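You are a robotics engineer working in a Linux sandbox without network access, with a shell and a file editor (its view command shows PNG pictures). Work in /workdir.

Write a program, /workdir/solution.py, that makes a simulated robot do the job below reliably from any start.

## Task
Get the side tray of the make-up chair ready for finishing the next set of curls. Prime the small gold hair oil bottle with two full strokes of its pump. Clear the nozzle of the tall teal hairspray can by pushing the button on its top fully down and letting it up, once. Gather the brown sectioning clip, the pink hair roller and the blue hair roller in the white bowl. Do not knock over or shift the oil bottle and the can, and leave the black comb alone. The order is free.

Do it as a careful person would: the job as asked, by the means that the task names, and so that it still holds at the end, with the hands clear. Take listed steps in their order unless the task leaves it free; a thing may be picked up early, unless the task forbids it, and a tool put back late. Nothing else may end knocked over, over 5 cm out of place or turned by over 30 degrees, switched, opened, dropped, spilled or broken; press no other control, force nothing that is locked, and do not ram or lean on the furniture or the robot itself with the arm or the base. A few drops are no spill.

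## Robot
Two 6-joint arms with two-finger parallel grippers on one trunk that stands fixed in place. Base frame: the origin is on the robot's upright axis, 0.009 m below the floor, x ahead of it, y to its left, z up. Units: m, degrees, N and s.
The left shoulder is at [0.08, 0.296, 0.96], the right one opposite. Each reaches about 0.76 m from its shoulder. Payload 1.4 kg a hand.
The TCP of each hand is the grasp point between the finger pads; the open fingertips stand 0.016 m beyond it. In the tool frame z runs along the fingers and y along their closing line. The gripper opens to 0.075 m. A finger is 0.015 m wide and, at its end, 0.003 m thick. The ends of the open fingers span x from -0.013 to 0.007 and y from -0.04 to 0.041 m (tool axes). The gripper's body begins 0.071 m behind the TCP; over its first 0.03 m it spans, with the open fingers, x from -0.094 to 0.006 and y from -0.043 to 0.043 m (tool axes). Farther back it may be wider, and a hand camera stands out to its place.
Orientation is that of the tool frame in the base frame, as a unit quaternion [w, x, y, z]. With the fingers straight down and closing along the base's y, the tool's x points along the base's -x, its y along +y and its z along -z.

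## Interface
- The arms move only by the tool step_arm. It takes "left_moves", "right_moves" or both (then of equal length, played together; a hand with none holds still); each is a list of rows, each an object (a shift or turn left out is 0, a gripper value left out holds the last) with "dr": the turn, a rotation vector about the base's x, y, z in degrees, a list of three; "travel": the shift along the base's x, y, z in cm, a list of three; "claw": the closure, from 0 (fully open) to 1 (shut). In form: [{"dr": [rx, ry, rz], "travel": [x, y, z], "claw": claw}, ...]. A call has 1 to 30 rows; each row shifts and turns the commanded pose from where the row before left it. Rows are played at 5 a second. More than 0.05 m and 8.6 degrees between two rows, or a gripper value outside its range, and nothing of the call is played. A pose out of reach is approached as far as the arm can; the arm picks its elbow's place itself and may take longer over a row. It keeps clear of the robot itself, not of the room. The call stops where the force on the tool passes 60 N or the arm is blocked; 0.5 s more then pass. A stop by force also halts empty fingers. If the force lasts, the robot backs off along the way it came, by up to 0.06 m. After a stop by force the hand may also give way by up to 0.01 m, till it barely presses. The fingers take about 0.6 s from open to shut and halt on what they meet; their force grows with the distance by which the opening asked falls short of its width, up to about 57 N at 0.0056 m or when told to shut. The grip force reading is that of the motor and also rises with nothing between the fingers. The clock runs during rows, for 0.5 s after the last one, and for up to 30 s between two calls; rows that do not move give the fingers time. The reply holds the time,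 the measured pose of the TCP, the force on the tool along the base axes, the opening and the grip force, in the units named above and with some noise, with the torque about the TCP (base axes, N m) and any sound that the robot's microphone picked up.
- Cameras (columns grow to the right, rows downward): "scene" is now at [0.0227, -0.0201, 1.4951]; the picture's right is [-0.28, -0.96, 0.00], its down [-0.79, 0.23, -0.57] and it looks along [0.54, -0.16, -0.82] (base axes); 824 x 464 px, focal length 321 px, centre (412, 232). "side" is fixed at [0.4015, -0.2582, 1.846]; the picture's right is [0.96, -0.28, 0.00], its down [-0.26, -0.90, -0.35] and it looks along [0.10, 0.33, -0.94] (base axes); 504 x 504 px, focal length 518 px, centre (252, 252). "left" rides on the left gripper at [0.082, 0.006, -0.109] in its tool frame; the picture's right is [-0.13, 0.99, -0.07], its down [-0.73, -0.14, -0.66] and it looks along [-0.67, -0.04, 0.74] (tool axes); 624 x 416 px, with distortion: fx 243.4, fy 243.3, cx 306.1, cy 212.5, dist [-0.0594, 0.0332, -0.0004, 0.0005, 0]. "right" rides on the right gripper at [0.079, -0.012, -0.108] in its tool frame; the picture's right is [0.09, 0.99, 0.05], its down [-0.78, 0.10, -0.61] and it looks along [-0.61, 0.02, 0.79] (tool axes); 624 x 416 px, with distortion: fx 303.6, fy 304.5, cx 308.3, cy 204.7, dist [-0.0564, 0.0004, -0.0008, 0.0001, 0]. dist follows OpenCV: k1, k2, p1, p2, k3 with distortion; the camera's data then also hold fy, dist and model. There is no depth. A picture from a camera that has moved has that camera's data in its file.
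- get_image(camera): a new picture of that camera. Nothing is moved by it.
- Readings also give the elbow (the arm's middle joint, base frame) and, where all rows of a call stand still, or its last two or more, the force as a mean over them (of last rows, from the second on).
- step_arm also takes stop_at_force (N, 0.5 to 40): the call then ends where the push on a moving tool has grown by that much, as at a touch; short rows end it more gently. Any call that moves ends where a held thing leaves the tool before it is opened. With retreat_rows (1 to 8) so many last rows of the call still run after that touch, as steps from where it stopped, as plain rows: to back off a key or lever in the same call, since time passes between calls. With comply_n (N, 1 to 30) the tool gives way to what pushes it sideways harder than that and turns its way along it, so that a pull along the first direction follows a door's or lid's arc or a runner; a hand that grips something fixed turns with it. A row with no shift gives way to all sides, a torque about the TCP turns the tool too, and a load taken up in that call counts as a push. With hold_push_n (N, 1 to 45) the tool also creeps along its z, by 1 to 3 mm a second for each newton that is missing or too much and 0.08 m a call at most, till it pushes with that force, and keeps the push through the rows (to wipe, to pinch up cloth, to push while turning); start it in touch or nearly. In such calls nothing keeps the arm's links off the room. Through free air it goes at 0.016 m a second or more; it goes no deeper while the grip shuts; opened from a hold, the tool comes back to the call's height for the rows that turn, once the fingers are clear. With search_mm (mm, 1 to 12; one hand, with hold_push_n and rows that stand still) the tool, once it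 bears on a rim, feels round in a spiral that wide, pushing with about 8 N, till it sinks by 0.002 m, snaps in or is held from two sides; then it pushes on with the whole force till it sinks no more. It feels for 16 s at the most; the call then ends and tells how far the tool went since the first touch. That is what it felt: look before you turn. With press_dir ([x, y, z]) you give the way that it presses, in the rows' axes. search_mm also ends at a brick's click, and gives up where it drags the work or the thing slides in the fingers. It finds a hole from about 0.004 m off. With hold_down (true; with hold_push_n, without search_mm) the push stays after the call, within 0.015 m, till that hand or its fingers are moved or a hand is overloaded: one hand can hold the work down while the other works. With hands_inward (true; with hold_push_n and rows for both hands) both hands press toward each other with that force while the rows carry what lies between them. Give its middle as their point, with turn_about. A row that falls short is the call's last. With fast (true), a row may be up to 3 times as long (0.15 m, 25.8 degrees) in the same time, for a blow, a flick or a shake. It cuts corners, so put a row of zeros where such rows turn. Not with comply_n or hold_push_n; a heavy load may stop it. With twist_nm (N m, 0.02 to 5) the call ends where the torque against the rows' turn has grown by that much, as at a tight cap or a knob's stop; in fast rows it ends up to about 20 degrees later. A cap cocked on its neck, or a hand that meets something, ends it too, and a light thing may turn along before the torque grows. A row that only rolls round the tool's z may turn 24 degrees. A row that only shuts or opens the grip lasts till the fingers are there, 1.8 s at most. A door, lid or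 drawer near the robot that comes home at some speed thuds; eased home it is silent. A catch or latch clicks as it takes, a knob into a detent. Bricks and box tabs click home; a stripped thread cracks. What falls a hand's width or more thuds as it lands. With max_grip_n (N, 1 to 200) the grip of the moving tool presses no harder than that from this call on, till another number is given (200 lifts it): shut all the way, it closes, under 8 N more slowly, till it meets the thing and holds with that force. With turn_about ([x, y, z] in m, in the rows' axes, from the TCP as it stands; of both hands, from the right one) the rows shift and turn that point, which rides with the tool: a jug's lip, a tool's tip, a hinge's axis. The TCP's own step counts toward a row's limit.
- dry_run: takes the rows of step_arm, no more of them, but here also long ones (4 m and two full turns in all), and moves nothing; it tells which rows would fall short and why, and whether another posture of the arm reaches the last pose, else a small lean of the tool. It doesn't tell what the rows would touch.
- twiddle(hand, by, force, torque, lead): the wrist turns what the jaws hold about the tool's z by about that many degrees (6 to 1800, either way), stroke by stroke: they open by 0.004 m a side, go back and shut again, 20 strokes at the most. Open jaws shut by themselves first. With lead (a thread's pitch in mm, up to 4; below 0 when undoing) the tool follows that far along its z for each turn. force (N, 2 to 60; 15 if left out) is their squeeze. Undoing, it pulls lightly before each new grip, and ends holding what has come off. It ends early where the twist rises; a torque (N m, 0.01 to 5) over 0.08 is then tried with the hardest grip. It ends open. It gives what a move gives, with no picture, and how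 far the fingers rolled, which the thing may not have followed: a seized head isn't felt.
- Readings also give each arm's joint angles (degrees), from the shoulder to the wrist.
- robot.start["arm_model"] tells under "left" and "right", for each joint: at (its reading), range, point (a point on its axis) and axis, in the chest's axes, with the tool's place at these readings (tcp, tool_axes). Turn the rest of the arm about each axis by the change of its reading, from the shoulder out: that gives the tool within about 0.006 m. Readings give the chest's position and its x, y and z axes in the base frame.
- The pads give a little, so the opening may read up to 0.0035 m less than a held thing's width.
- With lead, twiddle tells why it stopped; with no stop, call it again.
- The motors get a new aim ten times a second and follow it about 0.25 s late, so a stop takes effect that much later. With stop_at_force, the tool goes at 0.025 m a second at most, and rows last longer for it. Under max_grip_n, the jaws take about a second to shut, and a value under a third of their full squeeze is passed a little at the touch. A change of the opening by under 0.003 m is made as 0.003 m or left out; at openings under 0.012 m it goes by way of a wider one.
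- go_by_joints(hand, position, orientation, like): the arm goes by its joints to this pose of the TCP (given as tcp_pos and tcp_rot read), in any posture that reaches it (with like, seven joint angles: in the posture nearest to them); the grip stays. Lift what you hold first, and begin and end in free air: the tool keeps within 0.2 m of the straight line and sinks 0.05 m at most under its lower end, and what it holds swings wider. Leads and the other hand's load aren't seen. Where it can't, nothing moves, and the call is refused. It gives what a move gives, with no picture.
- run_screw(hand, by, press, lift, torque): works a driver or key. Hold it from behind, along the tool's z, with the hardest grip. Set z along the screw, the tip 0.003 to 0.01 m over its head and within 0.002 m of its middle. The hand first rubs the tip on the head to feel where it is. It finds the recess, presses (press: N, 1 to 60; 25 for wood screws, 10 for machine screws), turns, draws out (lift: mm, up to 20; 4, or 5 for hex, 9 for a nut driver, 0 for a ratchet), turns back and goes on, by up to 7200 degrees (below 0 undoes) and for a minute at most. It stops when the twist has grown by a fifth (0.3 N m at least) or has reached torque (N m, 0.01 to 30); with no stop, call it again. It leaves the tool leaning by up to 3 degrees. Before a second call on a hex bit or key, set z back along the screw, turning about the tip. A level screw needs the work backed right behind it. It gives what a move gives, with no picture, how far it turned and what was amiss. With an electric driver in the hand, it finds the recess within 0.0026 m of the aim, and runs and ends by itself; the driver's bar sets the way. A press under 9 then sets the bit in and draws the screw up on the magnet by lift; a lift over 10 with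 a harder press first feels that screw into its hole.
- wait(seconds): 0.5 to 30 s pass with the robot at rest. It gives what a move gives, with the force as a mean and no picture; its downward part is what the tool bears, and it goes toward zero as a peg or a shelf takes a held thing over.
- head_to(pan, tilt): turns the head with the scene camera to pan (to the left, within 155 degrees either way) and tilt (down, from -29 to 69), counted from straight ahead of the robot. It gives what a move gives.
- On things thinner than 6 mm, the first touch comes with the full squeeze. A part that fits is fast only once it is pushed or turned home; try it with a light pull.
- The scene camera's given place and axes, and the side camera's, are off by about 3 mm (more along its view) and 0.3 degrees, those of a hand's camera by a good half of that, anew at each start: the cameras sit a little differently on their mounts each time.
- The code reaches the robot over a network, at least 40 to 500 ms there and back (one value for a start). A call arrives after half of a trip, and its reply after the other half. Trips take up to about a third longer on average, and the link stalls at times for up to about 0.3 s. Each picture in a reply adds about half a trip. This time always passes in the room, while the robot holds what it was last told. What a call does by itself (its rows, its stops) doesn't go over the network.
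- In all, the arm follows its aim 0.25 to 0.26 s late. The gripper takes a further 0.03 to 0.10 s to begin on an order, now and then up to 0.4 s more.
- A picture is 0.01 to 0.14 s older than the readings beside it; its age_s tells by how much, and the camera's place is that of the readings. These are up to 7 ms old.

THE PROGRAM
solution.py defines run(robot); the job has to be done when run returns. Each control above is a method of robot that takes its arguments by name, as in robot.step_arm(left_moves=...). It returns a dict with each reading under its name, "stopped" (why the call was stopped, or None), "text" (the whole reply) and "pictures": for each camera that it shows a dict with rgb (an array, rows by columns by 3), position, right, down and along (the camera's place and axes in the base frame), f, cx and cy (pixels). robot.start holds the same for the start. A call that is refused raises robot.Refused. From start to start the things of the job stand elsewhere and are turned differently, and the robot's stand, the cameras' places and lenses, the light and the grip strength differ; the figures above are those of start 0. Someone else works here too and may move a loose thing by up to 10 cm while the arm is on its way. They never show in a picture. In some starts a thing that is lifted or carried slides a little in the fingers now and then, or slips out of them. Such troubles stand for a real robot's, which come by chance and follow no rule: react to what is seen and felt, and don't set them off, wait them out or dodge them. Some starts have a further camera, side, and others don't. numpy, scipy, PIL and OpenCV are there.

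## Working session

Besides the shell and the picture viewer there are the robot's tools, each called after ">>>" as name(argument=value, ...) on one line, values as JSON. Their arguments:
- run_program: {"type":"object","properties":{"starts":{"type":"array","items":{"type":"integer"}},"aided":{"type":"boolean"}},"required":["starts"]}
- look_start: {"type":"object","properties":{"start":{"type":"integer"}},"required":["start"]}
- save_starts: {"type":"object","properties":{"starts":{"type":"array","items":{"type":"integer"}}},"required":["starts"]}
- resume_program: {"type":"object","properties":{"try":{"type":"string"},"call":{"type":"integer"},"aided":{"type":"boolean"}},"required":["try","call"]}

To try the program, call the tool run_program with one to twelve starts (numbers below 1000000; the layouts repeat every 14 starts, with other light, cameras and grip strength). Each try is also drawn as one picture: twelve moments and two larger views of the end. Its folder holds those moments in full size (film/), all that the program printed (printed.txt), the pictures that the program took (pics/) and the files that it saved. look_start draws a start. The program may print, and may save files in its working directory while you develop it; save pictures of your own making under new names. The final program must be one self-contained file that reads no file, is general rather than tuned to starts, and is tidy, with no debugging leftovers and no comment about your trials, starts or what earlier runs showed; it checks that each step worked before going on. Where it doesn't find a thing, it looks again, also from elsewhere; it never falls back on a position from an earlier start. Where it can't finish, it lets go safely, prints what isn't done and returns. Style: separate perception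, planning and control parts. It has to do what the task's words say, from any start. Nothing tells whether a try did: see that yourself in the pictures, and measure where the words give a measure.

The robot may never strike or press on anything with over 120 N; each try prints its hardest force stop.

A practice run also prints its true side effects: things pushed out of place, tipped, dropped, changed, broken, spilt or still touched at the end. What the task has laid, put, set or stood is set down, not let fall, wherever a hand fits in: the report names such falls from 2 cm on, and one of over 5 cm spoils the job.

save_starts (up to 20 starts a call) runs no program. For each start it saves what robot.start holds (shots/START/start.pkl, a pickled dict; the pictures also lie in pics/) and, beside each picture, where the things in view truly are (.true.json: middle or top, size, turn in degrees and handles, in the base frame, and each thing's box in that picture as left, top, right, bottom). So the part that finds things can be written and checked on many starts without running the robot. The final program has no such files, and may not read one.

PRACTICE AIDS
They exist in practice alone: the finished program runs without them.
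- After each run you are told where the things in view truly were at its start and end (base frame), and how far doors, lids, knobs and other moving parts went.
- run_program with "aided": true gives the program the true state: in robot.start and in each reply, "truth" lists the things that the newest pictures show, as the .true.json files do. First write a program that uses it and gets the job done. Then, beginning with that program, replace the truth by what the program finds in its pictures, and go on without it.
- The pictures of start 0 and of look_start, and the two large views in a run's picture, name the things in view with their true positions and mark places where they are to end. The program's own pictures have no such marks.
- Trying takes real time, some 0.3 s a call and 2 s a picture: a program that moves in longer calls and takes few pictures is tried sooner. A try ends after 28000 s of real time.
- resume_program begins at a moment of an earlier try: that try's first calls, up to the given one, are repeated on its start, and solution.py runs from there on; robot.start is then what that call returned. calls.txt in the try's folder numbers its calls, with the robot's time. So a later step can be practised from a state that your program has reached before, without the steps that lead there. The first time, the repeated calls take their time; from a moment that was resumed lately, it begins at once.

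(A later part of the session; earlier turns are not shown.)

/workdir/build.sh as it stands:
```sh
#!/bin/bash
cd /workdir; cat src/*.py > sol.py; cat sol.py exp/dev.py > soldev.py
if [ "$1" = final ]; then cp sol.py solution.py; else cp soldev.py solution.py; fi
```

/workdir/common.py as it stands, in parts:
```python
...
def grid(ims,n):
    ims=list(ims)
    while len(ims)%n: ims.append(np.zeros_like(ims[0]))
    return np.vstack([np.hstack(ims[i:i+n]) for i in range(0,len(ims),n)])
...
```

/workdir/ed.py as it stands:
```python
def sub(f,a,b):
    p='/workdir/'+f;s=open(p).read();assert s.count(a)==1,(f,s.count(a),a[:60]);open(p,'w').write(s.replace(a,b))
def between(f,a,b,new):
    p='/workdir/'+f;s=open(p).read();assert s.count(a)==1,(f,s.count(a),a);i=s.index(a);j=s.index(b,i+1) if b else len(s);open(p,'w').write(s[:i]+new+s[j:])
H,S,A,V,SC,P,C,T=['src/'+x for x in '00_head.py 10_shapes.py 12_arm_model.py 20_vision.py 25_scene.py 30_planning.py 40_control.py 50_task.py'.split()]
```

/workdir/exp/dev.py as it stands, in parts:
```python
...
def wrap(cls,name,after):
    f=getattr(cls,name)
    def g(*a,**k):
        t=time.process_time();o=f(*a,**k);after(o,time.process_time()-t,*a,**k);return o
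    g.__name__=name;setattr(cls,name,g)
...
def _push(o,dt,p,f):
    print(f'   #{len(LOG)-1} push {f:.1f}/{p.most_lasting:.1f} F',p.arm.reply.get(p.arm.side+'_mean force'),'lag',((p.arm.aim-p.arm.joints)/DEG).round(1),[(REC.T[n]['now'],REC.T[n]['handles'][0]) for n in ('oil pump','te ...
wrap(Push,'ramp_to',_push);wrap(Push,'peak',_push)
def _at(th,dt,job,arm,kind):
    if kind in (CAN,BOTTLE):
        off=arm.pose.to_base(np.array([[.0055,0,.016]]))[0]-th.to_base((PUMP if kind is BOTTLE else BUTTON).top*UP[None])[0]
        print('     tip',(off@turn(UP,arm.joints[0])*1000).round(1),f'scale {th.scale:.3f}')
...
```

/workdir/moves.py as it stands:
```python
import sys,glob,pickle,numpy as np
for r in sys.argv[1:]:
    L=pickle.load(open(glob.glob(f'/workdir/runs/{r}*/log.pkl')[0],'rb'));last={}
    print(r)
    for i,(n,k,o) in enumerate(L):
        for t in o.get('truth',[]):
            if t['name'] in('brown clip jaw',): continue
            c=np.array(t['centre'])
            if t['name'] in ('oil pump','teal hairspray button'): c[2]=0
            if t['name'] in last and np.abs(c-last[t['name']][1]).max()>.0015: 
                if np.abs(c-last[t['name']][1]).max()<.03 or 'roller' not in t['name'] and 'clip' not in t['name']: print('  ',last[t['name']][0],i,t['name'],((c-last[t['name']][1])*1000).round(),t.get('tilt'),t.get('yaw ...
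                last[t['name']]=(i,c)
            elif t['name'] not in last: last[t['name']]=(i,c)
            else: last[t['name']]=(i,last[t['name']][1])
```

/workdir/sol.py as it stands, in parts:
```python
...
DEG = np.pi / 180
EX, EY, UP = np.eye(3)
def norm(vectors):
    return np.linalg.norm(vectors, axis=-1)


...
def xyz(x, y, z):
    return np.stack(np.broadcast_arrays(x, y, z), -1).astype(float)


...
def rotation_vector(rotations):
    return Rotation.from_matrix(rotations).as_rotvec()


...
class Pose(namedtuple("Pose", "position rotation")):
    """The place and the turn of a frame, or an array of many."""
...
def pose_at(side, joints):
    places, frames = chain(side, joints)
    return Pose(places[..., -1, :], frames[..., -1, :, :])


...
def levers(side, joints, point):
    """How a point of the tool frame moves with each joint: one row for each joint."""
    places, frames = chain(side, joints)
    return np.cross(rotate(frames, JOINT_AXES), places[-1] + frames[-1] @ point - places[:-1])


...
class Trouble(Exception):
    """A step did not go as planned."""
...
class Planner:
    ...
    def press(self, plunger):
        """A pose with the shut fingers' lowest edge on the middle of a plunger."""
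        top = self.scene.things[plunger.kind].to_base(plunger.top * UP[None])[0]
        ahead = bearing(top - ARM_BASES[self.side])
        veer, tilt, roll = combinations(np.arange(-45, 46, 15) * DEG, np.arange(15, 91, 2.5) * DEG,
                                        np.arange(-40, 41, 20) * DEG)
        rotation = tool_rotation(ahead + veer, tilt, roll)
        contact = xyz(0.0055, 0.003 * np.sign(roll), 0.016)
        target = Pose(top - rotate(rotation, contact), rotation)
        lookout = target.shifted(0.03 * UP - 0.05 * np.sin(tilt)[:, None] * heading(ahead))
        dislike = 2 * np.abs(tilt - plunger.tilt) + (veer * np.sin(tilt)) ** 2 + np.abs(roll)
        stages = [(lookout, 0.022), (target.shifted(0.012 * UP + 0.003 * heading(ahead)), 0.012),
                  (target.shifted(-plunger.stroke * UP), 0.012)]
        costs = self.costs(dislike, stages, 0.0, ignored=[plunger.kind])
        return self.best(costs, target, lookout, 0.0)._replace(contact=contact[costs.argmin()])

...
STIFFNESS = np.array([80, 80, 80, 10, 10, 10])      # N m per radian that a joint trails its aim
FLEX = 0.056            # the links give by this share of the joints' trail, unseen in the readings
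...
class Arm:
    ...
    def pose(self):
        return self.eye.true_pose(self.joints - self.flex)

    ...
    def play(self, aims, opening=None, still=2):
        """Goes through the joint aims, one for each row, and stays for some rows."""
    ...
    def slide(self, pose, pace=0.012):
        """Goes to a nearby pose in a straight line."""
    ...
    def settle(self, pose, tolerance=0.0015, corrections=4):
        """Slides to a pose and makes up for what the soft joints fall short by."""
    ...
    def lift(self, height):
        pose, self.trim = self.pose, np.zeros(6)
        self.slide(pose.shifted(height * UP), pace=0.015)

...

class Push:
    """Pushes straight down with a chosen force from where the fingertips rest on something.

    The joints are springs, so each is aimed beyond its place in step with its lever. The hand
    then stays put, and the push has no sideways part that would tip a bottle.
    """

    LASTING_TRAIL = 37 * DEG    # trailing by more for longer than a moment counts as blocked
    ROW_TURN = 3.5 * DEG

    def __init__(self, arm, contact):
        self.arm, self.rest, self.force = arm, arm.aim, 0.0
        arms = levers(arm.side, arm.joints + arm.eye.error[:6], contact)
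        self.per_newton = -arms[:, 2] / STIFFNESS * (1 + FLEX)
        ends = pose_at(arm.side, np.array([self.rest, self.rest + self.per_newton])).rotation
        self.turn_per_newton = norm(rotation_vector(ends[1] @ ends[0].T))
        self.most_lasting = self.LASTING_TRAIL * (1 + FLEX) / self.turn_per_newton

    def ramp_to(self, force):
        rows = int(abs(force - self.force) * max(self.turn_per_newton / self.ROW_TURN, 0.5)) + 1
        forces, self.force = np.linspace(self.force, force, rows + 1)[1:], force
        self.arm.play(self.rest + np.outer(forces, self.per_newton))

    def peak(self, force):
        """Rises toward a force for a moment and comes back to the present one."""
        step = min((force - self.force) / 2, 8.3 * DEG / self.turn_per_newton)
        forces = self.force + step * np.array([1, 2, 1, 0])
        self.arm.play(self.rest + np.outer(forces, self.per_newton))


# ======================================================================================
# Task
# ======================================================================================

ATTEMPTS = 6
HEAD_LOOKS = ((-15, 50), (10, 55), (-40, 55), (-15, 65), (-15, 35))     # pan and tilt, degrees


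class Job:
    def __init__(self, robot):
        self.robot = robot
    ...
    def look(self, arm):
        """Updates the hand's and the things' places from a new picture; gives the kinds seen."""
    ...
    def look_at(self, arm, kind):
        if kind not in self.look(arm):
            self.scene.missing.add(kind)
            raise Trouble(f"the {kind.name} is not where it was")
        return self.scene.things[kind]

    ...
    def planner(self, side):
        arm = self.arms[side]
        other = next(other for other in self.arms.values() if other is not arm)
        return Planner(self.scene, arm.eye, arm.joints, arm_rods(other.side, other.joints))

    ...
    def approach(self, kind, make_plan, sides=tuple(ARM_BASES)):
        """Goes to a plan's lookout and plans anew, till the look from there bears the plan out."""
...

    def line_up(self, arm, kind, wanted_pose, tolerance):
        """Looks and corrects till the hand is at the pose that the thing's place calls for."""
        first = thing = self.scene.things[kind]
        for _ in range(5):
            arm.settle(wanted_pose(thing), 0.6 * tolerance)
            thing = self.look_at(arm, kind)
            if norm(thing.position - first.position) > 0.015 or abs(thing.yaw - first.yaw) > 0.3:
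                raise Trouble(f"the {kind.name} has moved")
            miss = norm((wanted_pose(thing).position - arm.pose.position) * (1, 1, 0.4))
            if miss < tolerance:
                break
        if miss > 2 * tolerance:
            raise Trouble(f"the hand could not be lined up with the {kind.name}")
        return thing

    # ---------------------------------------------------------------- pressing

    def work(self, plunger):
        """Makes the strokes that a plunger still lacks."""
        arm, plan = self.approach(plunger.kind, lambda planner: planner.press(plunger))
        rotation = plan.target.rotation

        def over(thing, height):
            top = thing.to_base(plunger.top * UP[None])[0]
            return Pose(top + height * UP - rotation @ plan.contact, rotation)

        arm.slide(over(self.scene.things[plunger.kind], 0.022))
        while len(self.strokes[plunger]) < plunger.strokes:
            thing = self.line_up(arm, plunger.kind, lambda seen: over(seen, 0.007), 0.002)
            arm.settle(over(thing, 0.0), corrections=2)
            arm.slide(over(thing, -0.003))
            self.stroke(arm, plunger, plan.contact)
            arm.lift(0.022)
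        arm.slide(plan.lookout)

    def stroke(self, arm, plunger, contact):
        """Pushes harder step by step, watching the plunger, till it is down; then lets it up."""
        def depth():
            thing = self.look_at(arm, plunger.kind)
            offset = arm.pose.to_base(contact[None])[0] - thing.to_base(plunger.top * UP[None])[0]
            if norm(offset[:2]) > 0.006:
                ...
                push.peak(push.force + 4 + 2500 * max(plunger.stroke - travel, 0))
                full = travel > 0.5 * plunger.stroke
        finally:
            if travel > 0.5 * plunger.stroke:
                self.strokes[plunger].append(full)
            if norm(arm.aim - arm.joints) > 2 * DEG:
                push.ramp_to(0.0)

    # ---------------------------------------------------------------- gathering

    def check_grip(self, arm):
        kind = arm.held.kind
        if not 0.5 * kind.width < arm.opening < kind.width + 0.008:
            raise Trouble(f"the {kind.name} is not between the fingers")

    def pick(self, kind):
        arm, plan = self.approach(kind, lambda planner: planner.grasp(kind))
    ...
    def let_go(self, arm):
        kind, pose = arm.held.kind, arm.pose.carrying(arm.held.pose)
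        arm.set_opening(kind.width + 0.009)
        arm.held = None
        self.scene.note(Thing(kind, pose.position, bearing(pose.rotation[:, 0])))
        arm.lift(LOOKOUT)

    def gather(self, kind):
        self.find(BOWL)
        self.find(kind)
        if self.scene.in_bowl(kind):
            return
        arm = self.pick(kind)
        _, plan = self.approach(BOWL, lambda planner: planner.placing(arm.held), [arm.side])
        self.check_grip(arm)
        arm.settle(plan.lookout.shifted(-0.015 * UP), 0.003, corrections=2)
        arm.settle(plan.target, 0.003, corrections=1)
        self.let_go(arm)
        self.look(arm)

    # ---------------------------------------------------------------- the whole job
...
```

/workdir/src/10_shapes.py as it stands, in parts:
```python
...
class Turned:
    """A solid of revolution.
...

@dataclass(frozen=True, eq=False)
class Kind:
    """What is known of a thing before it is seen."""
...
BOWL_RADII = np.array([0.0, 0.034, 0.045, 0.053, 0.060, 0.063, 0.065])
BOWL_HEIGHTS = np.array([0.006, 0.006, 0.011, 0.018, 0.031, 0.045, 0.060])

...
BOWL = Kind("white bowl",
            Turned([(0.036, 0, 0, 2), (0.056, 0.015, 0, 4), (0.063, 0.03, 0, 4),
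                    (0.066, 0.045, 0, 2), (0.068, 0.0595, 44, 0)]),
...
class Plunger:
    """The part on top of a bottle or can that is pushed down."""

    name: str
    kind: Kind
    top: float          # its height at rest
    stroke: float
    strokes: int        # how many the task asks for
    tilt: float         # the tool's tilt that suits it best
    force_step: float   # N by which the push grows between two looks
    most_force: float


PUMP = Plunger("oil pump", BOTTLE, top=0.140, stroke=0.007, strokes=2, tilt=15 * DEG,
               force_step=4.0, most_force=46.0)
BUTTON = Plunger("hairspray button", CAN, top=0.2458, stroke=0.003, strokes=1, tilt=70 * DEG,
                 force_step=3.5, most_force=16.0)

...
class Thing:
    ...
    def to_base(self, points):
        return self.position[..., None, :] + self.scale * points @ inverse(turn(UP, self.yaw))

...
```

```bash
cd /workdir && export OMP_NUM_THREADS=1 && python - <<'E'
from ed import *
sub(S,'''@dataclass(frozen=True, eq=False)
class Kind:''','''class Vessel(Turned):
    """An upright solid of revolution that is hollow and open at the top."""

    def hides(self, points, eye):
        wall = np.interp(points[..., 2], self.levels, self.radii, 0, 0)
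        sight = eye[..., None, :] - points
        at_rim = points + sight * (self.levels[-1] - points[..., 2:]) / sight[..., 2:]
        return np.where(norm(points[..., :2]) < wall - 0.0005,
                        norm(at_rim[..., :2]) > self.radii[-1], super().hides(points, eye))


@dataclass(frozen=True, eq=False)
class Kind:''')
sub(S,'Turned([(0.036, 0, 0, 2)','Vessel([(0.036, 0, 0, 2)')
sub(S,'BOWL_HEIGHTS = np.array([0.006, 0.006,','BOWL_HEIGHTS = np.array([0.005, 0.005,')
sub(P,'contact = xyz(0.0055, 0.003 * np.sign(roll), 0.016)','contact = xyz(0.007, 0.003 * np.sign(roll), 0.018)')
between(C,'class Push:',None,'''class Push:
    """Pushes straight down with a chosen force on what lies just under the fingertips.

    The joints are springs, so each is aimed beyond its place in step with its lever. The hand
    then stays put, and the push has no sideways part that would tip a bottle.
    """

    LASTING_TRAIL = 37 * DEG    # trailing by more for longer than a moment counts as blocked
    ROW_TURN = 3.5 * DEG
    NOD = np.array([0, 0.35, 0, 0, 0, 0]) * DEG     # the shoulder alone moves the hand plumb

    def __init__(self, arm, contact):
        self.arm, self.rest, self.force = arm, arm.aim, 0.0
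        arms = levers(arm.side, arm.joints + arm.eye.error[:6], contact)
        self.per_newton = -arms[:, 2] / STIFFNESS * (1 + FLEX)
        ends = pose_at(arm.side, np.array([self.rest, self.rest + self.per_newton])).rotation
        self.turn_per_newton = norm(rotation_vector(ends[1] @ ends[0].T))
        self.most_lasting = self.LASTING_TRAIL * (1 + FLEX) / self.turn_per_newton

    def touch_down(self, gap):
        """Lowers the hand over about this gap, till it rests on something."""
        arm = self.arm
        level = arm.pose.position[2] - gap
        for _ in range(16):
            before = arm.pose.position[2]
            arm.play([arm.aim + self.NOD])
            height, trail = arm.pose.position[2], (arm.aim - arm.joints)[1]
            if height < level - 0.007:
                break
            if before - height < 0.001 and trail > (1.0 if height < level + 0.003 else 2.0) * DEG:
                self.rest = arm.aim
                return
        raise Trouble("the fingers met nothing")

    def ramp_to(self, force):
        rows = int(abs(force - self.force) * max(self.turn_per_newton / self.ROW_TURN, 0.5)) + 1
        forces, self.force = np.linspace(self.force, force, rows + 1)[1:], force
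        self.arm.play(self.rest + np.outer(forces, self.per_newton))

    def peak(self, force):
        """Rises toward a force for a moment and comes back to the present one."""
        step = min((force - self.force) / 2, 8.3 * DEG / self.turn_per_newton)
        forces = self.force + step * np.array([1, 2, 1, 0])
        self.arm.play(self.rest + np.outer(forces, self.per_newton))

    def lift_off(self, gap):
        arm = self.arm
        level = arm.pose.position[2] + gap
        for nods in (5, 2, 1, 1, 2, 2, 2):
            if arm.pose.position[2] < level:
                arm.play([arm.aim - nods * self.NOD])
        arm.trim = arm.aim - arm.joints


''')
between(T,'    def line_up(self','    # ---------------------------------------------------------------- gathering','''    def line_up(self, arm, kind, wanted_pose, tolerance):
        """Looks and corrects till the hand is at the pose that the thing's place calls for."""
        def miss():
            offset = arm.pose.position - wanted_pose(thing).position
            return max(norm(offset[:2]), 0.2 * offset[2], -0.7 * offset[2])

        first = thing = self.scene.things[kind]
        for _ in range(5):
            if miss() >= tolerance:
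                arm.settle(wanted_pose(thing), 0.7 * tolerance)
            thing = self.look_at(arm, kind)
            if norm(thing.position - first.position) > 0.015 or abs(thing.yaw - first.yaw) > 0.3:
                raise Trouble(f"the {kind.name} has moved")
            if miss() < tolerance:
                break
        if miss() > 2 * tolerance:
            raise Trouble(f"the hand could not be lined up with the {kind.name}")
        return thing

    # ---------------------------------------------------------------- pressing

    def work(self, plunger):
        """Makes the strokes that a plunger still lacks."""
        arm, plan = self.approach(plunger.kind, lambda planner: planner.press(plunger))
        rotation = plan.target.rotation

        def over(thing, height):
            return Pose(plunger.top_of(thing) + height * UP - rotation @ plan.contact, rotation)

        arm.slide(over(self.scene.things[plunger.kind], 0.02))
        while len(self.strokes[plunger]) < plunger.strokes:
            self.line_up(arm, plunger.kind, lambda seen: over(seen, HOVER), 0.002)
            self.stroke(arm, plunger, plan.contact)
        arm.lift(0.015)
        arm.slide(plan.lookout)

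    def stroke(self, arm, plunger, contact):
        """Pushes harder step by step, watching the plunger, till it is down; then lets it up."""
        def gap(thing):
            offset = arm.pose.to_base(contact[None])[0] - plunger.top_of(thing)
            if norm(offset[:2]) > 0.006:
                raise Trouble(f"the fingers are off the middle of the {plunger.name}")
            return offset[2]

        push = Push(arm, contact)
        limit = min(plunger.most_force, push.most_lasting)
        push.touch_down(gap(self.scene.things[plunger.kind]))
        top, travels, full = gap(self.look_at(arm, plunger.kind)), [0.0, 0.0], False
        try:
            while push.force < limit and not full:
                push.ramp_to(min(push.force + plunger.force_step, limit))
                travels.append(top - gap(self.look_at(arm, plunger.kind)))
                full = travels[-2] > 0.8 * plunger.stroke and travels[-1] - travels[-2] < 0.001
            if not full:
                push.peak(push.force + 4 + 2500 * max(plunger.stroke - travels[-1], 0))
                full = travels[-1] > 0.5 * plunger.stroke
        finally:
            if max(travels) > 0.5 * plunger.stroke:
                self.strokes[plunger].append(full)
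            if norm(arm.aim - arm.joints) > 2 * DEG:
                push.ramp_to(0.0)
        push.lift_off(HOVER)

''')
sub(T,'ATTEMPTS = 6\n','ATTEMPTS = 6\nHOVER = 0.006           # gap over a plunger at which the fingers are lined up with it\n')
sub(S,'''    most_force: float
''','''    most_force: float

    def top_of(self, thing):
        return thing.position + thing.scale * self.top * UP
''')
sub(S,'force_step=4.0','force_step=7.0')
sub(S,'force_step=3.5','force_step=4.0')
sub(P,'top = self.scene.things[plunger.kind].to_base(plunger.top * UP[None])[0]','top = plunger.top_of(self.scene.things[plunger.kind])')
sub(T,'''        self.let_go(arm)
        self.look(arm)
''','''        self.let_go(arm)
        self.look(arm)
''')
sub('exp/dev.py','[[.0055,0,.016]]','[[.007,0,.018]]')
sub('exp/dev.py',"wrap(Push,'ramp_to',_push);","wrap(Push,'touch_down',_push);wrap(Push,'lift_off',_push);wrap(Push,'ramp_to',_push);")
sub('exp/dev.py',"[(REC.T[n]['now'],REC.T[n]['handles'][0]) for n in ('oil pump','teal hairspray button') if n in REC.T]","[(REC.T[n]['now'],REC.T[n]['handles'][0]) for n in ['oil pump' if p.arm.pose.position[2]<.97 else 'teal hairspray button'] if n in REC.T]")
E
./build.sh
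```

```text
(no output)
```

>>> run_program(starts=[0,2,3,4,7,12], aided=true)

```text
start 0: the program ran to its end; ended at 240 s after 139 calls; force stops 0; side effects: hair oil was pushed out of place; picture: runs/015_start0/film.png
truly, at the start (base frame, m): oil pump middle [0.682, -0.103, 0.908], slid to -0.0 (shut 0.0, open 0.007); teal hairspray button middle [0.703, -0.042, 1.014], slid to -0.0 (shut 0.0, open 0.003); sectioning clip middle [0.514, 0.134, 0.784], turned 90.0 degrees; tint bowl middle [0.579, 0.017, 0.808], turned 97.0 degrees; small hair roller middle [0.475, 0.063, 0.791], turned 97.0 degrees; medium hair roller middle [0.419, 0.121, 0.795], turned 97.0 degrees; brown clip jaw middle [0.525, 0.135, 0.784], turned to -0.0 degrees (shut 0.0, open 32.0); tail comb middle [0.632, 0.129, 0.779], turned 137.0 degrees; hair oil bottle middle [0.68, -0.105, 0.836], turned 127.0 degrees; firm hold hairspray can middle [0.703, -0.042, 0.891], turned 69.0 degrees
truly, at the end (base frame, m): oil pump middle [0.627, -0.115, 0.908], slid to -0.0 (shut 0.0, open 0.007); teal hairspray button middle [0.703, -0.042, 1.014], slid to -0.0 (shut 0.0, open 0.003); sectioning clip middle [0.514, 0.134, 0.784], turned 90.0 degrees; tint bowl middle [0.579, 0.017, 0.808], turned 97.0 degrees; small hair roller middle [0.559, 0.027, 0.795], turned 63.0 degrees; medium hair roller middle [0.598, 0.014, 0.799], turned 77.0 degrees; brown clip jaw middle [0.525, 0.135, 0.784], turned to -0.0 degrees (shut 0.0, open 32.0)
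truly, parts that move: oil pump slides from 0 (shut) to 7 (open) mm: -0 at the start, -0 to 7 on the way, -0 at the end; teal hairspray button slides from 0 (shut) to 3 (open) mm: -0 at the start, -0 to 3 on the way, -0 at the end; brown clip jaw turns from 0 (shut) to 32 (open) degrees: -0 at the start, -0 to -0 on the way, -0 at the end
work: the gold hair oil bottle is not where it was
gather: no hand can get there
gather: no hand can get there
gather: no hand can get there
gather: no hand can get there
gather: no hand can get there
gather: no hand can get there
Not done: the brown sectioning clip is not in the bowl

start 2: the program ran to its end; ended at 543 s after 303 calls; force stops 0; side effects: none; picture: runs/015_start2/film.png
truly, at the start (base frame, m): oil pump middle [0.707, -0.054, 0.899], slid to -0.0 (shut 0.0, open 0.007); teal hairspray button middle [0.73, 0.006, 1.006], slid to -0.0 (shut 0.0, open 0.003); sectioning clip middle [0.568, 0.211, 0.776], turned 137.0 degrees; tint bowl middle [0.608, 0.069, 0.8], turned 96.0 degrees; small hair roller middle [0.504, 0.117, 0.783], turned 96.0 degrees; medium hair roller middle [0.45, 0.177, 0.787], turned 96.0 degrees; brown clip jaw middle [0.575, 0.22, 0.776], turned to -0.0 degrees (shut 0.0, open 32.0); tail comb middle [0.664, 0.179, 0.771], turned 136.0 degrees; hair oil bottle middle [0.706, -0.056, 0.828], turned 126.0 degrees; firm hold hairspray can middle [0.73, 0.006, 0.883], turned 68.0 degrees
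truly, at the end (base frame, m): oil pump middle [0.705, -0.056, 0.899], slid to -0.0 (shut 0.0, open 0.007); teal hairspray button middle [0.73, 0.006, 1.006], slid to -0.0 (shut 0.0, open 0.003); sectioning clip middle [0.61, 0.071, 0.797], turned -177.0 degrees; tint bowl middle [0.608, 0.069, 0.8], turned 96.0 degrees; small hair roller middle [0.608, 0.092, 0.787], turned -179.0 degrees; medium hair roller middle [0.609, 0.049, 0.791], turned 5.0 degrees
truly, parts that move: oil pump slides from 0 (shut) to 7 (open) mm: -0 at the start, -0 to 0.3 on the way, -0 at the end; teal hairspray button slides from 0 (shut) to 3 (open) mm: -0 at the start, -0 to 3 on the way, -0 at the end; brown clip jaw turns from 0 (shut) to 32 (open) degrees: -0 at the start, -0 to -0 on the way, -0 at the end
work: the fingers are off the middle of the oil pump
work: the fingers are off the middle of the oil pump
work: the fingers are off the middle of the oil pump
work: the fingers are off the middle of the oil pump
work: the fingers are off the middle of the oil pump
work: the fingers are off the middle of the oil pump
Not done: the oil pump got 0 of 2 sure full strokes

start 3: the program ran to its end; ended at 315 s after 157 calls; force stops 0; side effects: none; picture: runs/015_start3/film.png
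truly, at the start (base frame, m): oil pump middle [0.562, -0.165, 0.889], slid to -0.0 (shut 0.0, open 0.007); teal hairspray button middle [0.621, -0.138, 0.996], slid to -0.0 (shut 0.0, open 0.003); sectioning clip middle [0.638, 0.147, 0.766], turned 69.0 degrees; tint bowl middle [0.578, -0.007, 0.789], turned 51.0 degrees; small hair roller middle [0.539, 0.1, 0.773], turned 51.0 degrees; medium hair roller middle [0.542, 0.18, 0.776], turned 51.0 degrees; hair oil bottle middle [0.56, -0.164, 0.818], turned 81.0 degrees; firm hold hairspray can middle [0.621, -0.138, 0.872], turned 23.0 degrees; brown clip jaw middle [0.649, 0.144, 0.766], turned to -0.0 degrees (shut 0.0, open 32.0); tail comb middle [0.695, 0.031, 0.761], turned 91.0 degrees
truly, at the end (base frame, m): oil pump middle [0.565, -0.164, 0.889], slid to -0.0 (shut 0.0, open 0.007); teal hairspray button middle [0.621, -0.138, 0.996], slid to -0.0 (shut 0.0, open 0.003); sectioning clip middle [0.638, 0.147, 0.766], turned 69.0 degrees; tint bowl middle [0.578, -0.007, 0.789], turned 51.0 degrees; small hair roller middle [0.576, 0.015, 0.777], turned 7.0 degrees; medium hair roller middle [0.584, -0.025, 0.78], turned 12.0 degrees
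truly, parts that move: oil pump slides from 0 (shut) to 7 (open) mm: -0 at the start, -0 to 7 on the way, -0 at the end; teal hairspray button slides from 0 (shut) to 3 (open) mm: -0 at the start, -0 to 3 on the way, -0 at the end; brown clip jaw turns from 0 (shut) to 32 (open) degrees: -0 at the start, -0 to -0 on the way, -0 at the end
gather: the hand did not get a steady view of the white bowl
gather: no hand can get there
gather: no hand can get there
gather: no hand can get there
gather: no hand can get there
gather: no hand can get there
gather: no hand can get there
Not done: the brown sectioning clip is not in the bowl

start 4: the program ran to its end; ended at 295 s after 164 calls; force stops 0; side effects: none; picture: runs/015_start4/film.png
truly, at the start (base frame, m): oil pump middle [0.538, -0.392, 0.901], slid to -0.0 (shut 0.0, open 0.007); teal hairspray button middle [0.569, -0.336, 1.007], slid to -0.0 (shut 0.0, open 0.003); sectioning clip middle [0.407, -0.113, 0.777], turned 139.0 degrees; tint bowl middle [0.458, -0.256, 0.801], turned 87.0 degrees; small hair roller middle [0.363, -0.192, 0.784], turned 87.0 degrees; medium hair roller middle [0.319, -0.125, 0.788], turned 87.0 degrees; hair oil bottle middle [0.536, -0.393, 0.83], turned 117.0 degrees; brown clip jaw middle [0.413, -0.103, 0.777], turned to -0.0 degrees (shut 0.0, open 32.0)
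truly, at the end (base frame, m): oil pump middle [0.538, -0.392, 0.901], slid to -0.0 (shut 0.0, open 0.007); teal hairspray button middle [0.569, -0.336, 1.007], slid to -0.0 (shut 0.0, open 0.003); sectioning clip middle [0.445, -0.258, 0.799], turned 85.0 degrees; tint bowl middle [0.449, -0.256, 0.801], turned 86.0 degrees; small hair roller middle [0.471, -0.259, 0.788], turned 81.0 degrees; medium hair roller middle [0.427, -0.256, 0.792], turned 90.0 degrees; brown clip jaw middle [0.456, -0.257, 0.801], turned to -0.0 degrees (shut 0.0, open 32.0); hair oil bottle middle [0.536, -0.393, 0.83], turned 117.0 degrees; firm hold hairspray can middle [0.569, -0.336, 0.884], turned 59.0 degrees
truly, parts that move: oil pump slides from 0 (shut) to 7 (open) mm: -0 at the start, -0 to 7 on the way, -0 at the end; teal hairspray button slides from 0 (shut) to 3 (open) mm: -0 at the start, -0 to 3 on the way, -0 at the end; brown clip jaw turns from 0 (shut) to 32 (open) degrees: -0 at the start, -0 to -0 on the way, -0 at the end
work: the fingers are off the middle of the hairspray button
work: the fingers are off the middle of the hairspray button
The tray is ready.

start 7: the program ran to its end; ended at 326 s after 184 calls; force stops 0; side effects: none; picture: runs/015_start7/film.png
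truly, at the start (base frame, m): oil pump middle [0.515, -0.094, 0.897], slid to -0.0 (shut 0.0, open 0.007); teal hairspray button middle [0.539, -0.035, 1.004], slid to -0.0 (shut 0.0, open 0.003); sectioning clip middle [0.364, 0.156, 0.773], turned -93.0 degrees; tint bowl middle [0.419, 0.032, 0.797], turned 94.0 degrees; small hair roller middle [0.317, 0.083, 0.78], turned 94.0 degrees; medium hair roller middle [0.265, 0.145, 0.784], turned 94.0 degrees; brown clip jaw middle [0.353, 0.156, 0.773], turned to -0.0 degrees (shut 0.0, open 32.0); hair oil bottle middle [0.513, -0.095, 0.826], turned 124.0 degrees; tail comb middle [0.478, 0.14, 0.769], turned 134.0 degrees; firm hold hairspray can middle [0.539, -0.035, 0.88], turned 66.0 degrees; make-up chair middle [0.671, 0.255, 0.615], turned 48.0 degrees
truly, at the end (base frame, m): oil pump middle [0.515, -0.094, 0.897], slid to -0.0 (shut 0.0, open 0.007); teal hairspray button middle [0.539, -0.035, 1.004], slid to -0.0 (shut 0.0, open 0.003); sectioning clip middle [0.42, 0.027, 0.793], turned -119.0 degrees; tint bowl middle [0.42, 0.026, 0.797], turned 93.0 degrees; small hair roller middle [0.401, 0.036, 0.785], turned 61.0 degrees; medium hair roller middle [0.439, 0.018, 0.788], turned 69.0 degrees; brown clip jaw middle [0.412, 0.03, 0.801], turned to -0.0 degrees (shut 0.0, open 32.0); tail comb middle [0.478, 0.14, 0.769], turned 134.0 degrees; firm hold hairspray can middle [0.539, -0.035, 0.88], turned 66.0 degrees
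truly, parts that move: oil pump slides from 0 (shut) to 7 (open) mm: -0 at the start, -0 to 7 on the way, -0 at the end; teal hairspray button slides from 0 (shut) to 3 (open) mm: -0 at the start, -0 to 3 on the way, -0 at the end; brown clip jaw turns from 0 (shut) to 32 (open) degrees: -0 at the start, -0 to -0 on the way, -0 at the end
work: the fingers are off the middle of the hairspray button
work: the fingers are off the middle of the hairspray button
Not done: the hairspray button got 0 of 1 sure full strokes

start 12: the program ran to its end; ended at 335 s after 162 calls; force stops 0; side effects: none; picture: runs/015_start12/film.png
truly, at the start (base frame, m): oil pump middle [0.601, 0.079, 0.905], slid to -0.0 (shut 0.0, open 0.007); teal hairspray button middle [0.623, 0.139, 1.012], slid to -0.0 (shut 0.0, open 0.003); sectioning clip middle [0.439, 0.356, 0.782], turned -65.0 degrees; tint bowl middle [0.5, 0.201, 0.806], turned 96.0 degrees; small hair roller middle [0.397, 0.249, 0.789], turned 96.0 degrees; medium hair roller middle [0.342, 0.309, 0.793], turned 96.0 degrees; brown clip jaw middle [0.429, 0.35, 0.782], turned to -0.0 degrees (shut 0.0, open 32.0); tail comb middle [0.556, 0.311, 0.777], turned 136.0 degrees; firm hold hairspray can middle [0.623, 0.139, 0.889], turned 68.0 degrees; hair oil bottle middle [0.599, 0.078, 0.834], turned 126.0 degrees
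truly, at the end (base frame, m): oil pump middle [0.601, 0.079, 0.905], slid to -0.0 (shut 0.0, open 0.007); teal hairspray button middle [0.623, 0.139, 1.012], slid to -0.0 (shut 0.0, open 0.003); sectioning clip middle [0.499, 0.204, 0.802], turned 75.0 degrees; tint bowl middle [0.507, 0.199, 0.806], turned 96.0 degrees; small hair roller middle [0.485, 0.206, 0.793], turned 74.0 degrees; medium hair roller middle [0.527, 0.193, 0.797], turned 73.0 degrees; brown clip jaw middle [0.51, 0.202, 0.802], turned to -0.0 degrees (shut 0.0, open 32.0)
truly, parts that move: oil pump slides from 0 (shut) to 7 (open) mm: -0 at the start, -0 to 7 on the way, -0 at the end; teal hairspray button slides from 0 (shut) to 3 (open) mm: -0 at the start, -0 to 3 on the way, -0 at the end; brown clip jaw turns from 0 (shut) to 32 (open) degrees: -0 at the start, -0 to -0 on the way, -0 at the end
gather: the brown sectioning clip has moved
The tray is ready.
```

```bash
cd /workdir; cat > dv.sh <<'E'
#!/bin/bash
# dv.sh run from to
sed -n "${2:-1},${3:-9999}p" /workdir/runs/$1/dev.txt | sed -E 's/ +/ /g; s/ [0-9.]+s$//; s/ miss \[\]//; s/ trim \[[^]]*\]//; s/\[ /[/g' | cut -c1-200
E
chmod +x dv.sh; ./dv.sh 015_start0 6 75; python moves.py 015_start0 | head -12
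```

```text
plan right cost 1.35 at [0.671 -0.114 0.938] tilt 50 q [17. 53. 49. 28. 0. 0.]
plan right cost 0.78 at [0.47 -0.029 0.926] tilt 30 q [32. 33. 77. 42. -9. -17.]
 #3 look r t=13 err [-0.1 -1.3 0.9 -0.4 0.4 -0.1] [-1. -1. 0.] can 0.82/0.6 bot 0.75/1.0 bowl 0.83/1.0 blue 0.85/1.0 pink 0.86/1.0 tray 0.96/0.6 miss ['clip']
 search clip 0.57 at [0.76 -0.079 0.788] 6 true ([0.514, 0.134, 0.784], 90.0)
plan right cost 1.31 at [0.672 -0.113 0.938] tilt 50 q [17. 55. 46. 29. -0. 0.]
 #5 look r t=22 err [-0.2 -1.4 0.8 0.1 0.2 -0.5] [-2. 0. 0.] can 0.53/0.3 bot 0.74/0.8 bowl 0.30/0.2 tray 0.39/0.2
plan right cost 1.22 at [0.672 -0.112 0.938] tilt 50 q [17. 56. 46. 29. -0. 0.]
 #10 settle [-0.1 0.2 0.2] F [-8.85, -2.73, -1.39]
 #11 look r t=31 err [-0.2 -1.3 0.8 0.1 0.1 -0.6] [-2. -0. 0.] can 0.48/0.3 bot 0.70/0.8 bowl 0.21/0.1 tray 0.29/0.2
 tip [-1.4 -0.4 4. ] scale 0.995
 #14 push 0.0/21.9 F [0.26, 0.04, 2.07] lag [-0.1 1.5 -0.9 1.4 0.2 0. ] [(-0.0, [0.68, -0.104, 0.917])]
 #15 look r t=35 err [-0.2 -1.3 0.9 0.1 0.1 -0.6] [-1. -0. 0.] can 0.48/0.3 bot 0.72/0.7 bowl 0.21/0.1 tray 0.28/0.2
 tip [1. -0.7 0.9] scale 0.996
 #16 push 7.0/21.9 F [-2.69, -0.73, 7.51] lag [0.1 3.7 2.8 7.1 0.3 0.1] [(0.0019, [0.68, -0.104, 0.915])]
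 #17 look r t=38 err [-0.1 -1.3 1. 0.2 0. -0.7] [-1. -0. 0.] can 0.47/0.3 bot 0.71/0.7 bowl 0.21/0.1 tray 0.28/0.2
 tip [1.4 -1.8 -0.7] scale 0.995
 #18 push 14.0/21.9 F [1.59, 0.74, 14.83] lag [0. 6.6 4.9 13.1 0.2 0.1] [(0.007, [0.68, -0.104, 0.91])]
 #19 look r t=40 err [-0.2 -1.2 1. 0. -0.1 -0.6] [-1. -0. 0.] can 0.42/0.2 bot 0.69/0.6 bowl 0.26/0.1 tray 0.29/0.2
 tip [-0.7 -1.9 -6.2] scale 0.995
 #20 push 21.0/21.9 F [1.29, 0.37, 21.23] lag [-0.1 9.8 6.8 19.5 0.1 -0.2] [(0.007, [0.68, -0.104, 0.91])]
 #21 look r t=42 err [-0.3 -1.3 1. -0.1 -0.1 -0.6] [-1. -0. 0.] can 0.42/0.2 bot 0.70/0.6 bowl 0.26/0.1 tray 0.29/0.2
 tip [-0.9 -1.8 -6.2] scale 0.995
 #22 push 0.0/21.9 F [-0.02, 0.06, -0.45] lag [-0. -0.2 0.7 0.8 0.2 -0.2] [(-0.0, [0.666, -0.11, 0.917])]
 #24 push 0.0/21.9 F [6.09, 1.34, -0.64] lag [-0. -1.4 0.6 0. 0.1 -0.3] [(-0.0, [0.665, -0.11, 0.917])]
 #27 settle [-0.7 -0.4 -1.1] F [12.06, 2.97, 1.07]
 #28 look r t=52 err [-0.5 -1.2 1. -0.2 -0.3 -0.8] [-0. -0. 1.] can 0.47/0.3 bot 0.52/0.8 bowl 0.21/0.1 tray 0.29/0.2
 tip [3.4 -2.6 3.5] scale 0.995
 #29 settle [-0.4 -0.1 -0.7] F [12.5, 3.35, 1.35]
 #30 look r t=54 err [-0.5 -1.1 1. -0.4 -0.3 -0.8] [-0. -0. 1.] can 0.46/0.3 bot 0.50/0.8 bowl 0.24/0.1 tray 0.30/0.2
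 tip [1. 0.2 4.7] scale 0.996
 #37 push 0.0/21.8 F [-2.02, -0.47, 0.25] lag [0.3 1.2 -1. 0.6 0.3 -0.2] [(-0.0, [0.665, -0.11, 0.917])]
 #38 look r t=63 err [-0.5 -1.1 1. -0.4 -0.3 -0.8] [-0. -0. 1.] can 0.42/0.3 bot 0.43/0.7 bowl 0.26/0.1 tray 0.32/0.2
work: the gold hair oil bottle is not where it was
plan right cost 0.68 at [0.45 0.028 0.949] tilt 21 q [45. 49. 45. 67. 7. -29.]
 #41 look r t=70 err [-0.2 -1. 0.8 -0.1 -0.3 -0.4] [0. -2. -1.] can 0.21/0.2 bowl 0.96/0.7 blue 0.93/0.8 pink 0.90/1.0 tray 0.94/0.5 miss ['bot']
 search bot 0.41 at [0.445 0.218 0.782] -0 true ([0.665, -0.11, 0.836], 128.0)
 search bot 0.36 at [0.477 0.122 0.782] -0 true ([0.665, -0.11, 0.836], 128.0)
plan right cost 0.77 at [0.476 0.02 0.931] tilt 33 q [47. 57. 36. 68. 28. -12.]
 #44 look r t=74 err [-0.2 -0.8 0.4 0.2 -0.3 -0.3] [-0. -3. -1.] can 0.80/0.9 bot 0.32/0.9 bowl 0.93/1.0 blue 0.90/1.0 pink 0.88/1.0 clip 0.52/0.3 tray 0.76/0.4 miss ['bot']
 search bot 0.76 at [0.667 -0.117 0.782] -0 true ([0.665, -0.11, 0.836], 128.0)
plan right cost 1.31 at [0.659 -0.119 0.939] tilt 47 q [17. 52. 49. 31. 1. 0.]
 #46 look r t=80 err [-0.2 -1.1 0.3 0.1 -0.4 -0.5] [-0. -2. -1.] can 0.51/0.3 bot 0.75/0.8 bowl 0.47/0.2 clip 0.06/0.1 tray 0.45/0.3
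plan right cost 1.14 at [0.659 -0.118 0.937] tilt 47 q [17. 53. 49. 31. 1. 1.]
 #49 settle [0.3 0.8 0.6] F [-7.82, -1.79, -1.37]
 #50 look r t=86 err [-0.1 -0.9 0.4 0. -0.2 -0.5] [-0. -2. -1.] can 0.49/0.3 bot 0.76/0.8 bowl 0.30/0.2 clip 0.06/0.1 tray 0.38/0.2
 tip [0.3 0.4 4.2] scale 0.988
 #53 push 0.0/22.8 F [4.15, 1.4, 2.72] lag [-0.1 1.6 -0.9 1.5 -0.1 0.2] [(-0.0, [0.665, -0.11, 0.917])]
 #54 look r t=90 err [-0.1 -0.9 0.4 0. -0.1 -0.5] [-0. -2. -1.] can 0.49/0.3 bot 0.74/0.7 bowl 0.28/0.2 clip 0.01/0.1 tray 0.39/0.2
 tip [2.4 -0.9 0.5] scale 0.988
 #55 push 7.0/22.8 F [-0.35, 0.17, 7.93] lag [0. 4.2 1.5 7.4 0.1 0.1] [(0.0028, [0.665, -0.11, 0.915])]
 #56 look r t=92 err [-0.1 -0.9 0.5 0. -0.1 -0.5] [-1. -2. -1.] can 0.44/0.3 bot 0.69/0.7 bowl 0.31/0.2 clip 0.02/0.1 tray 0.40/0.2
 tip [1.9 -1.7 -3. ] scale 0.989
 #57 push 14.0/22.8 F [-1.14, -0.17, 14.06] lag [-0. 7.2 3.4 13.2 0.1 0. ] [(0.007, [0.665, -0.11, 0.91])]
 #58 look r t=94 err [-0.3 -1. 0.5 0. -0.1 -0.4] [-0. -2. -1.] can 0.47/0.3 bot 0.68/0.6 bowl 0.35/0.2 tray 0.39/0.2
 tip [-0.6 -1.9 -6.4] scale 0.988
 #59 push 21.0/22.8 F [-2.04, -0.17, 20.8] lag [0. 10.1 5.5 19.3 0.1 0. ] [(0.007, [0.665, -0.11, 0.91])]
 #60 look r t=97 err [-0.2 -1. 0.3 0. -0.1 -0.4] [-0. -2. -1.] can 0.47/0.3 bot 0.69/0.6 bowl 0.33/0.2 tray 0.39/0.2
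 tip [-0.2 -2.1 -6.8] scale 0.988
 #61 push 0.0/22.8 F [-1.43, -0.23, -1.2] lag [0. 0.2 -0.3 -0.4 0.2 -0.1] [(-0.0, [0.625, -0.117, 0.917])]
 #62 push 0.0/22.8 F [1.6, 0.39, -1.66] lag [0.1 -1. 0.1 -0.4 0.1 -0. ] [(-0.0, [0.625, -0.117, 0.917])]
plan right cost 0.06 at [0.691 -0.053 1.039] tilt 70 q [22. 49. 49. 13. 0. 0.]
 #66 look r t=108 err [-0.3 -1. 0.3 -0.1 -0.1 -0.5] [-0. -2. -1.] can 0.81/0.6
plan right cost 0.01 at [0.69 -0.053 1.039] tilt 70 q [22. 49. 49. 13. 0. 1.]
 #69 settle [0. 0.1 0.3] F [3.49, 1.13, 2.06]
 #70 look r t=114 err [-0.3 -0.9 0.3 -0. -0.1 -0.5] [-1. -2. -1.] can 0.77/0.6
 tip [0.3 -0.3 4.8] scale 0.997
 #74 push 0.0/17.5 F [-1.5, -0.96, 1.77] lag [0.2 1.2 0.4 1.1 0.2 -0.1] [(-0.0, [0.703, -0.042, 1.023])]
 #75 look r t=119 err [-0.3 -0.8 0.3 -0.1 -0. -0.8] [-1. -2. -1.] can 0.73/0.5
 tip [4.7 0.3 0.7] scale 0.997
 #76 push 4.0/17.5 F [-6.67, -3.55, 3.68] lag [0.1 3.1 1.7 6.5 0.2 -0.1] [(0.0003, [0.703, -0.042, 1.023])]
015_start0
   21 22 oil pump [-14.  -5.   0.] None None
   21 22 hair oil bottle [-14.  -5.   0.] 0 128.0
   60 61 oil pump [-41.  -7.   0.] None None
   60 61 hair oil bottle [-41.  -7.   0.] 0 132.0
   106 107 medium hair roller [  4.   2. -13.] 18 76.0
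   107 108 medium hair roller [ -2.  -4. -15.] 16 75.0
   108 109 medium hair roller [2. 1. 1.] 16 75.0
   110 111 medium hair roller [-1.  0. -3.] 17 75.0
   111 112 medium hair roller [ 1.  0. -8.] 0 79.0
   112 113 medium hair roller [-2.  0.  0.] 0 78.0
   126 127 small hair roller [  5.   2. -11.] 32 60.0
```

```bash
cd /workdir && ./dv.sh 015_start2 6 60
```

```text
plan right cost 1.74 at [0.699 -0.055 0.92 ] tilt 60 q [21. 59. 49. 12. -0. -0.]
plan right cost 0.82 at [0.502 0.035 0.91 ] tilt 30 q [36. 50. 51. 49. -7. -12.]
 #3 look r t=13 err [0.7 -1.4 1.8 -4.5 -0. 1.5] [-2. -0. -6.] can 0.79/0.7 bot 0.77/1.0 bowl 0.90/1.0 blue 0.76/1.0 pink 0.90/1.0 tray 0.97/0.8 miss ['clip']
 search clip 0.46 at [0.572 0.217 0.772] 132 true ([0.568, 0.211, 0.776], 137.0)
plan right cost 1.68 at [0.701 -0.055 0.92 ] tilt 60 q [20. 62. 42. 20. -0. -2.]
 #5 look r t=23 err [0.3 -1.8 2.4 -4.5 -0.4 0.9] [-3. 3. -3.] can 0.86/0.5 bot 0.79/0.9 bowl 0.83/0.5 tray 0.52/0.3 miss ['clip']
 search clip 0.54 at [0.827 -0.034 0.772] 192 true ([0.568, 0.211, 0.776], 137.0)
plan right cost 1.57 at [0.701 -0.054 0.92 ] tilt 60 q [20. 63. 42. 19. 0. -1.]
 #11 settle [1.8 0.1 3.8] F [-8.63, -3.06, 0.75]
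 #12 look r t=38 err [0.5 -1.3 3.1 -5.3 -0.3 0.9] [-2. 2. -3.] can 0.57/0.3 bot 0.72/0.8 bowl 0.64/0.4 clip 0.42/0.5 tray 0.35/0.2
 tip [3.8 -1.3 0.8] scale 0.995
 #17 settle [-3.3 -0.8 -5.9] F [-2.9, -1.43, -1.69]
 #18 look r t=46 err [0.5 -1.3 3.1 -5.4 -0.3 0.9] [-1. 2. -3.] can 0.57/0.3 bot 0.76/0.8 bowl 0.69/0.4 clip 0.50/0.6 tray 0.37/0.2
 tip [-3. -0.3 0.8] scale 0.995
 #22 settle [0. -0.7 0.3] F [8.91, 2.97, 0.05]
 #23 look r t=53 err [0.4 -1.4 3.1 -5.3 -0.2 0.9] [-1. 2. -3.] can 0.56/0.3 bot 0.75/0.8 bowl 0.60/0.3 clip 0.51/0.6 tray 0.34/0.2
 tip [-0.2 -2.4 6.8] scale 0.995
 #25 settle [-0.2 -1. 0.9] F [1.86, 0.38, -0.66]
 #26 look r t=57 err [0.3 -1.4 3.1 -5.3 -0.2 0.9] [-1. 2. -3.] can 0.56/0.3 bot 0.77/0.8 bowl 0.60/0.3 clip 0.51/0.6 tray 0.35/0.2
 tip [-1.3 -1.6 6.9] scale 0.995
 #37 push 0.0/19.0 F [-6.89, -2.43, 1.25] lag [0.1 1.1 1.4 1.2 -0.1 0.1] [(-0.0, [0.705, -0.056, 0.909])]
 #38 look r t=71 err [0.3 -1.3 3.2 -5.4 -0.2 0.9] [-1. 2. -4.] can 0.54/0.3 bot 0.75/0.8 bowl 0.58/0.3 clip 0.52/0.6 tray 0.32/0.2
 tip [7.4 -1.2 0.1] scale 0.995
work: the fingers are off the middle of the oil pump
plan right cost 1.67 at [0.7 -0.053 0.92 ] tilt 60 q [21. 61. 43. 19. 0. -1.]
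 #41 look r t=76 err [0.4 -2.9 4.6 -5.8 -0.1 0.9] [0. 2. -2.] can 0.78/0.5 bot 0.79/0.8 bowl 0.69/0.4 clip 0.40/0.6 tray 0.48/0.3
plan right cost 1.57 at [0.701 -0.052 0.92 ] tilt 60 q [21. 63. 42. 19. -0. -1.]
 #47 settle [4.7 1.6 4.4] F [4.57, 1.78, 2.17]
 #48 look r t=88 err [0.4 -2.1 5. -6.2 -0. 1. ] [0. 2. -1.] can 0.55/0.3 bot 0.72/0.8 bowl 0.59/0.3 clip 0.50/0.6 tray 0.33/0.2
 tip [6. -0.3 0.5] scale 0.995
 #53 settle [-3.3 -0.9 -2.8] F [-6.89, -2.77, -1.86]
 #54 look r t=96 err [0.4 -2.1 4.9 -6.4 -0. 1. ] [1. 2. -1.] can 0.56/0.3 bot 0.75/0.8 bowl 0.70/0.4 clip 0.54/0.6 tray 0.36/0.2
 tip [-3.2 1. 3.3] scale 0.995
 #59 settle [0.4 -0.1 2.1] F [-1.36, -0.36, 0.32]
 #60 look r t=104 err [0.5 -2. 4.9 -6.4 -0.1 0.9] [1. 2. -1.] can 0.53/0.3 bot 0.75/0.8 bowl 0.58/0.3 clip 0.56/0.6 tray 0.37/0.2
 tip [1. 0.8 8.1] scale 0.995
 #68 push 0.0/19.0 F [1.07, 0.56, 2.92] lag [-0. 1.3 0.6 1.9 0.1 -0.1] [(-0.0, [0.705, -0.057, 0.91])]
 #69 look r t=115 err [0.5 -2. 4.9 -6.4 -0.1 0.9] [1. 2. -1.] can 0.54/0.3 bot 0.76/0.8 bowl 0.58/0.3 clip 0.52/0.6 tray 0.31/0.2
 tip [6.9 -0.1 0.1] scale 0.995
work: the fingers are off the middle of the oil pump
plan right cost 1.66 at [0.7 -0.053 0.92 ] tilt 60 q [20. 61. 43. 19. -0. -1.]
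 #72 look r t=120 err [0.5 -3.1 5.5 -6.6 -0.1 0.9] [1. 2. -0.] can 0.74/0.4 bot 0.78/0.8 bowl 0.72/0.4 clip 0.29/0.6 tray 0.47/0.2 miss ['clip']
 search clip 0.55 at [0.839 -0.029 0.772] 190 true ([0.568, 0.211, 0.776], 137.0)
plan right cost 1.57 at [0.701 -0.052 0.92 ] tilt 60 q [20. 63. 42. 19. -0. -1.]
 #78 settle [1.8 1.8 4.2] F [1.24, 0.51, 1.21]
 #79 look r t=135 err [0.5 -2.3 5.8 -6.9 -0.1 1. ] [1. 2. 0.] can 0.55/0.3 bot 0.73/0.8 bowl 0.66/0.4 clip 0.53/0.6 tray 0.35/0.2
 tip [1.8 0.9 0.9] scale 0.995
 #84 settle [-2.5 -0.9 -5.5] F [6.65, 2.47, -0.24]
 #85 look r t=143 err [0.6 -2.3 5.7 -7. -0. 1. ] [1. 2. 0.] can 0.55/0.3 bot 0.76/0.8 bowl 0.66/0.4 clip 0.53/0.6 tray 0.36/0.2
 tip [-1.9 0.3 0.9] scale 0.995
 #88 settle [-0.6 0.8 0.3] F [6.8, 2.55, -0.27]
 #89 look r t=148 err [0.5 -2.3 5.7 -7. -0.1 1. ] [1. 2. 0.] can 0.54/0.3 bot 0.76/0.8 bowl 0.60/0.3 clip 0.52/0.6 tray 0.35/0.2
 tip [0.4 0.6 6.5] scale 0.995
 #101 push 0.0/19.0 F [-0.59, 0.0, 3.33] lag [0.1 1.3 1.3 1.1 0.2 0. ] [(-0.0, [0.706, -0.055, 0.909])]
 #102 look r t=164 err [0.5 -2.2 5.7 -7. -0. 0.9] [1. 2. 0.] can 0.54/0.3 bot 0.76/0.8 bowl 0.60/0.3 clip 0.51/0.6 tray 0.31/0.2
```

```bash
cd /workdir && python - <<'E'
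import cv2
from common import grid
f=['015_start0/o_003','015_start2/o_003','015_start0/o_021','015_start0/o_028','015_start2/o_005','015_start2/o_012']
cv2.imwrite('v/a.png',grid([cv2.imread(f'runs/{x}.jpg') for x in f],2))
E
sed -n 55,66p runs/015_start0/calls.txt | cut -c1-200
```

```text
55 92.1 s step_arm
56 92.1 s get_image
57 94.4 s step_arm
58 94.4 s get_image
59 96.7 s step_arm
60 96.8 s get_image
61 100.5 s step_arm
62 101.6 s step_arm
63 103.0 s step_arm
64 105.3 s step_arm
65 107.6 s step_arm
66 107.7 s get_image
```

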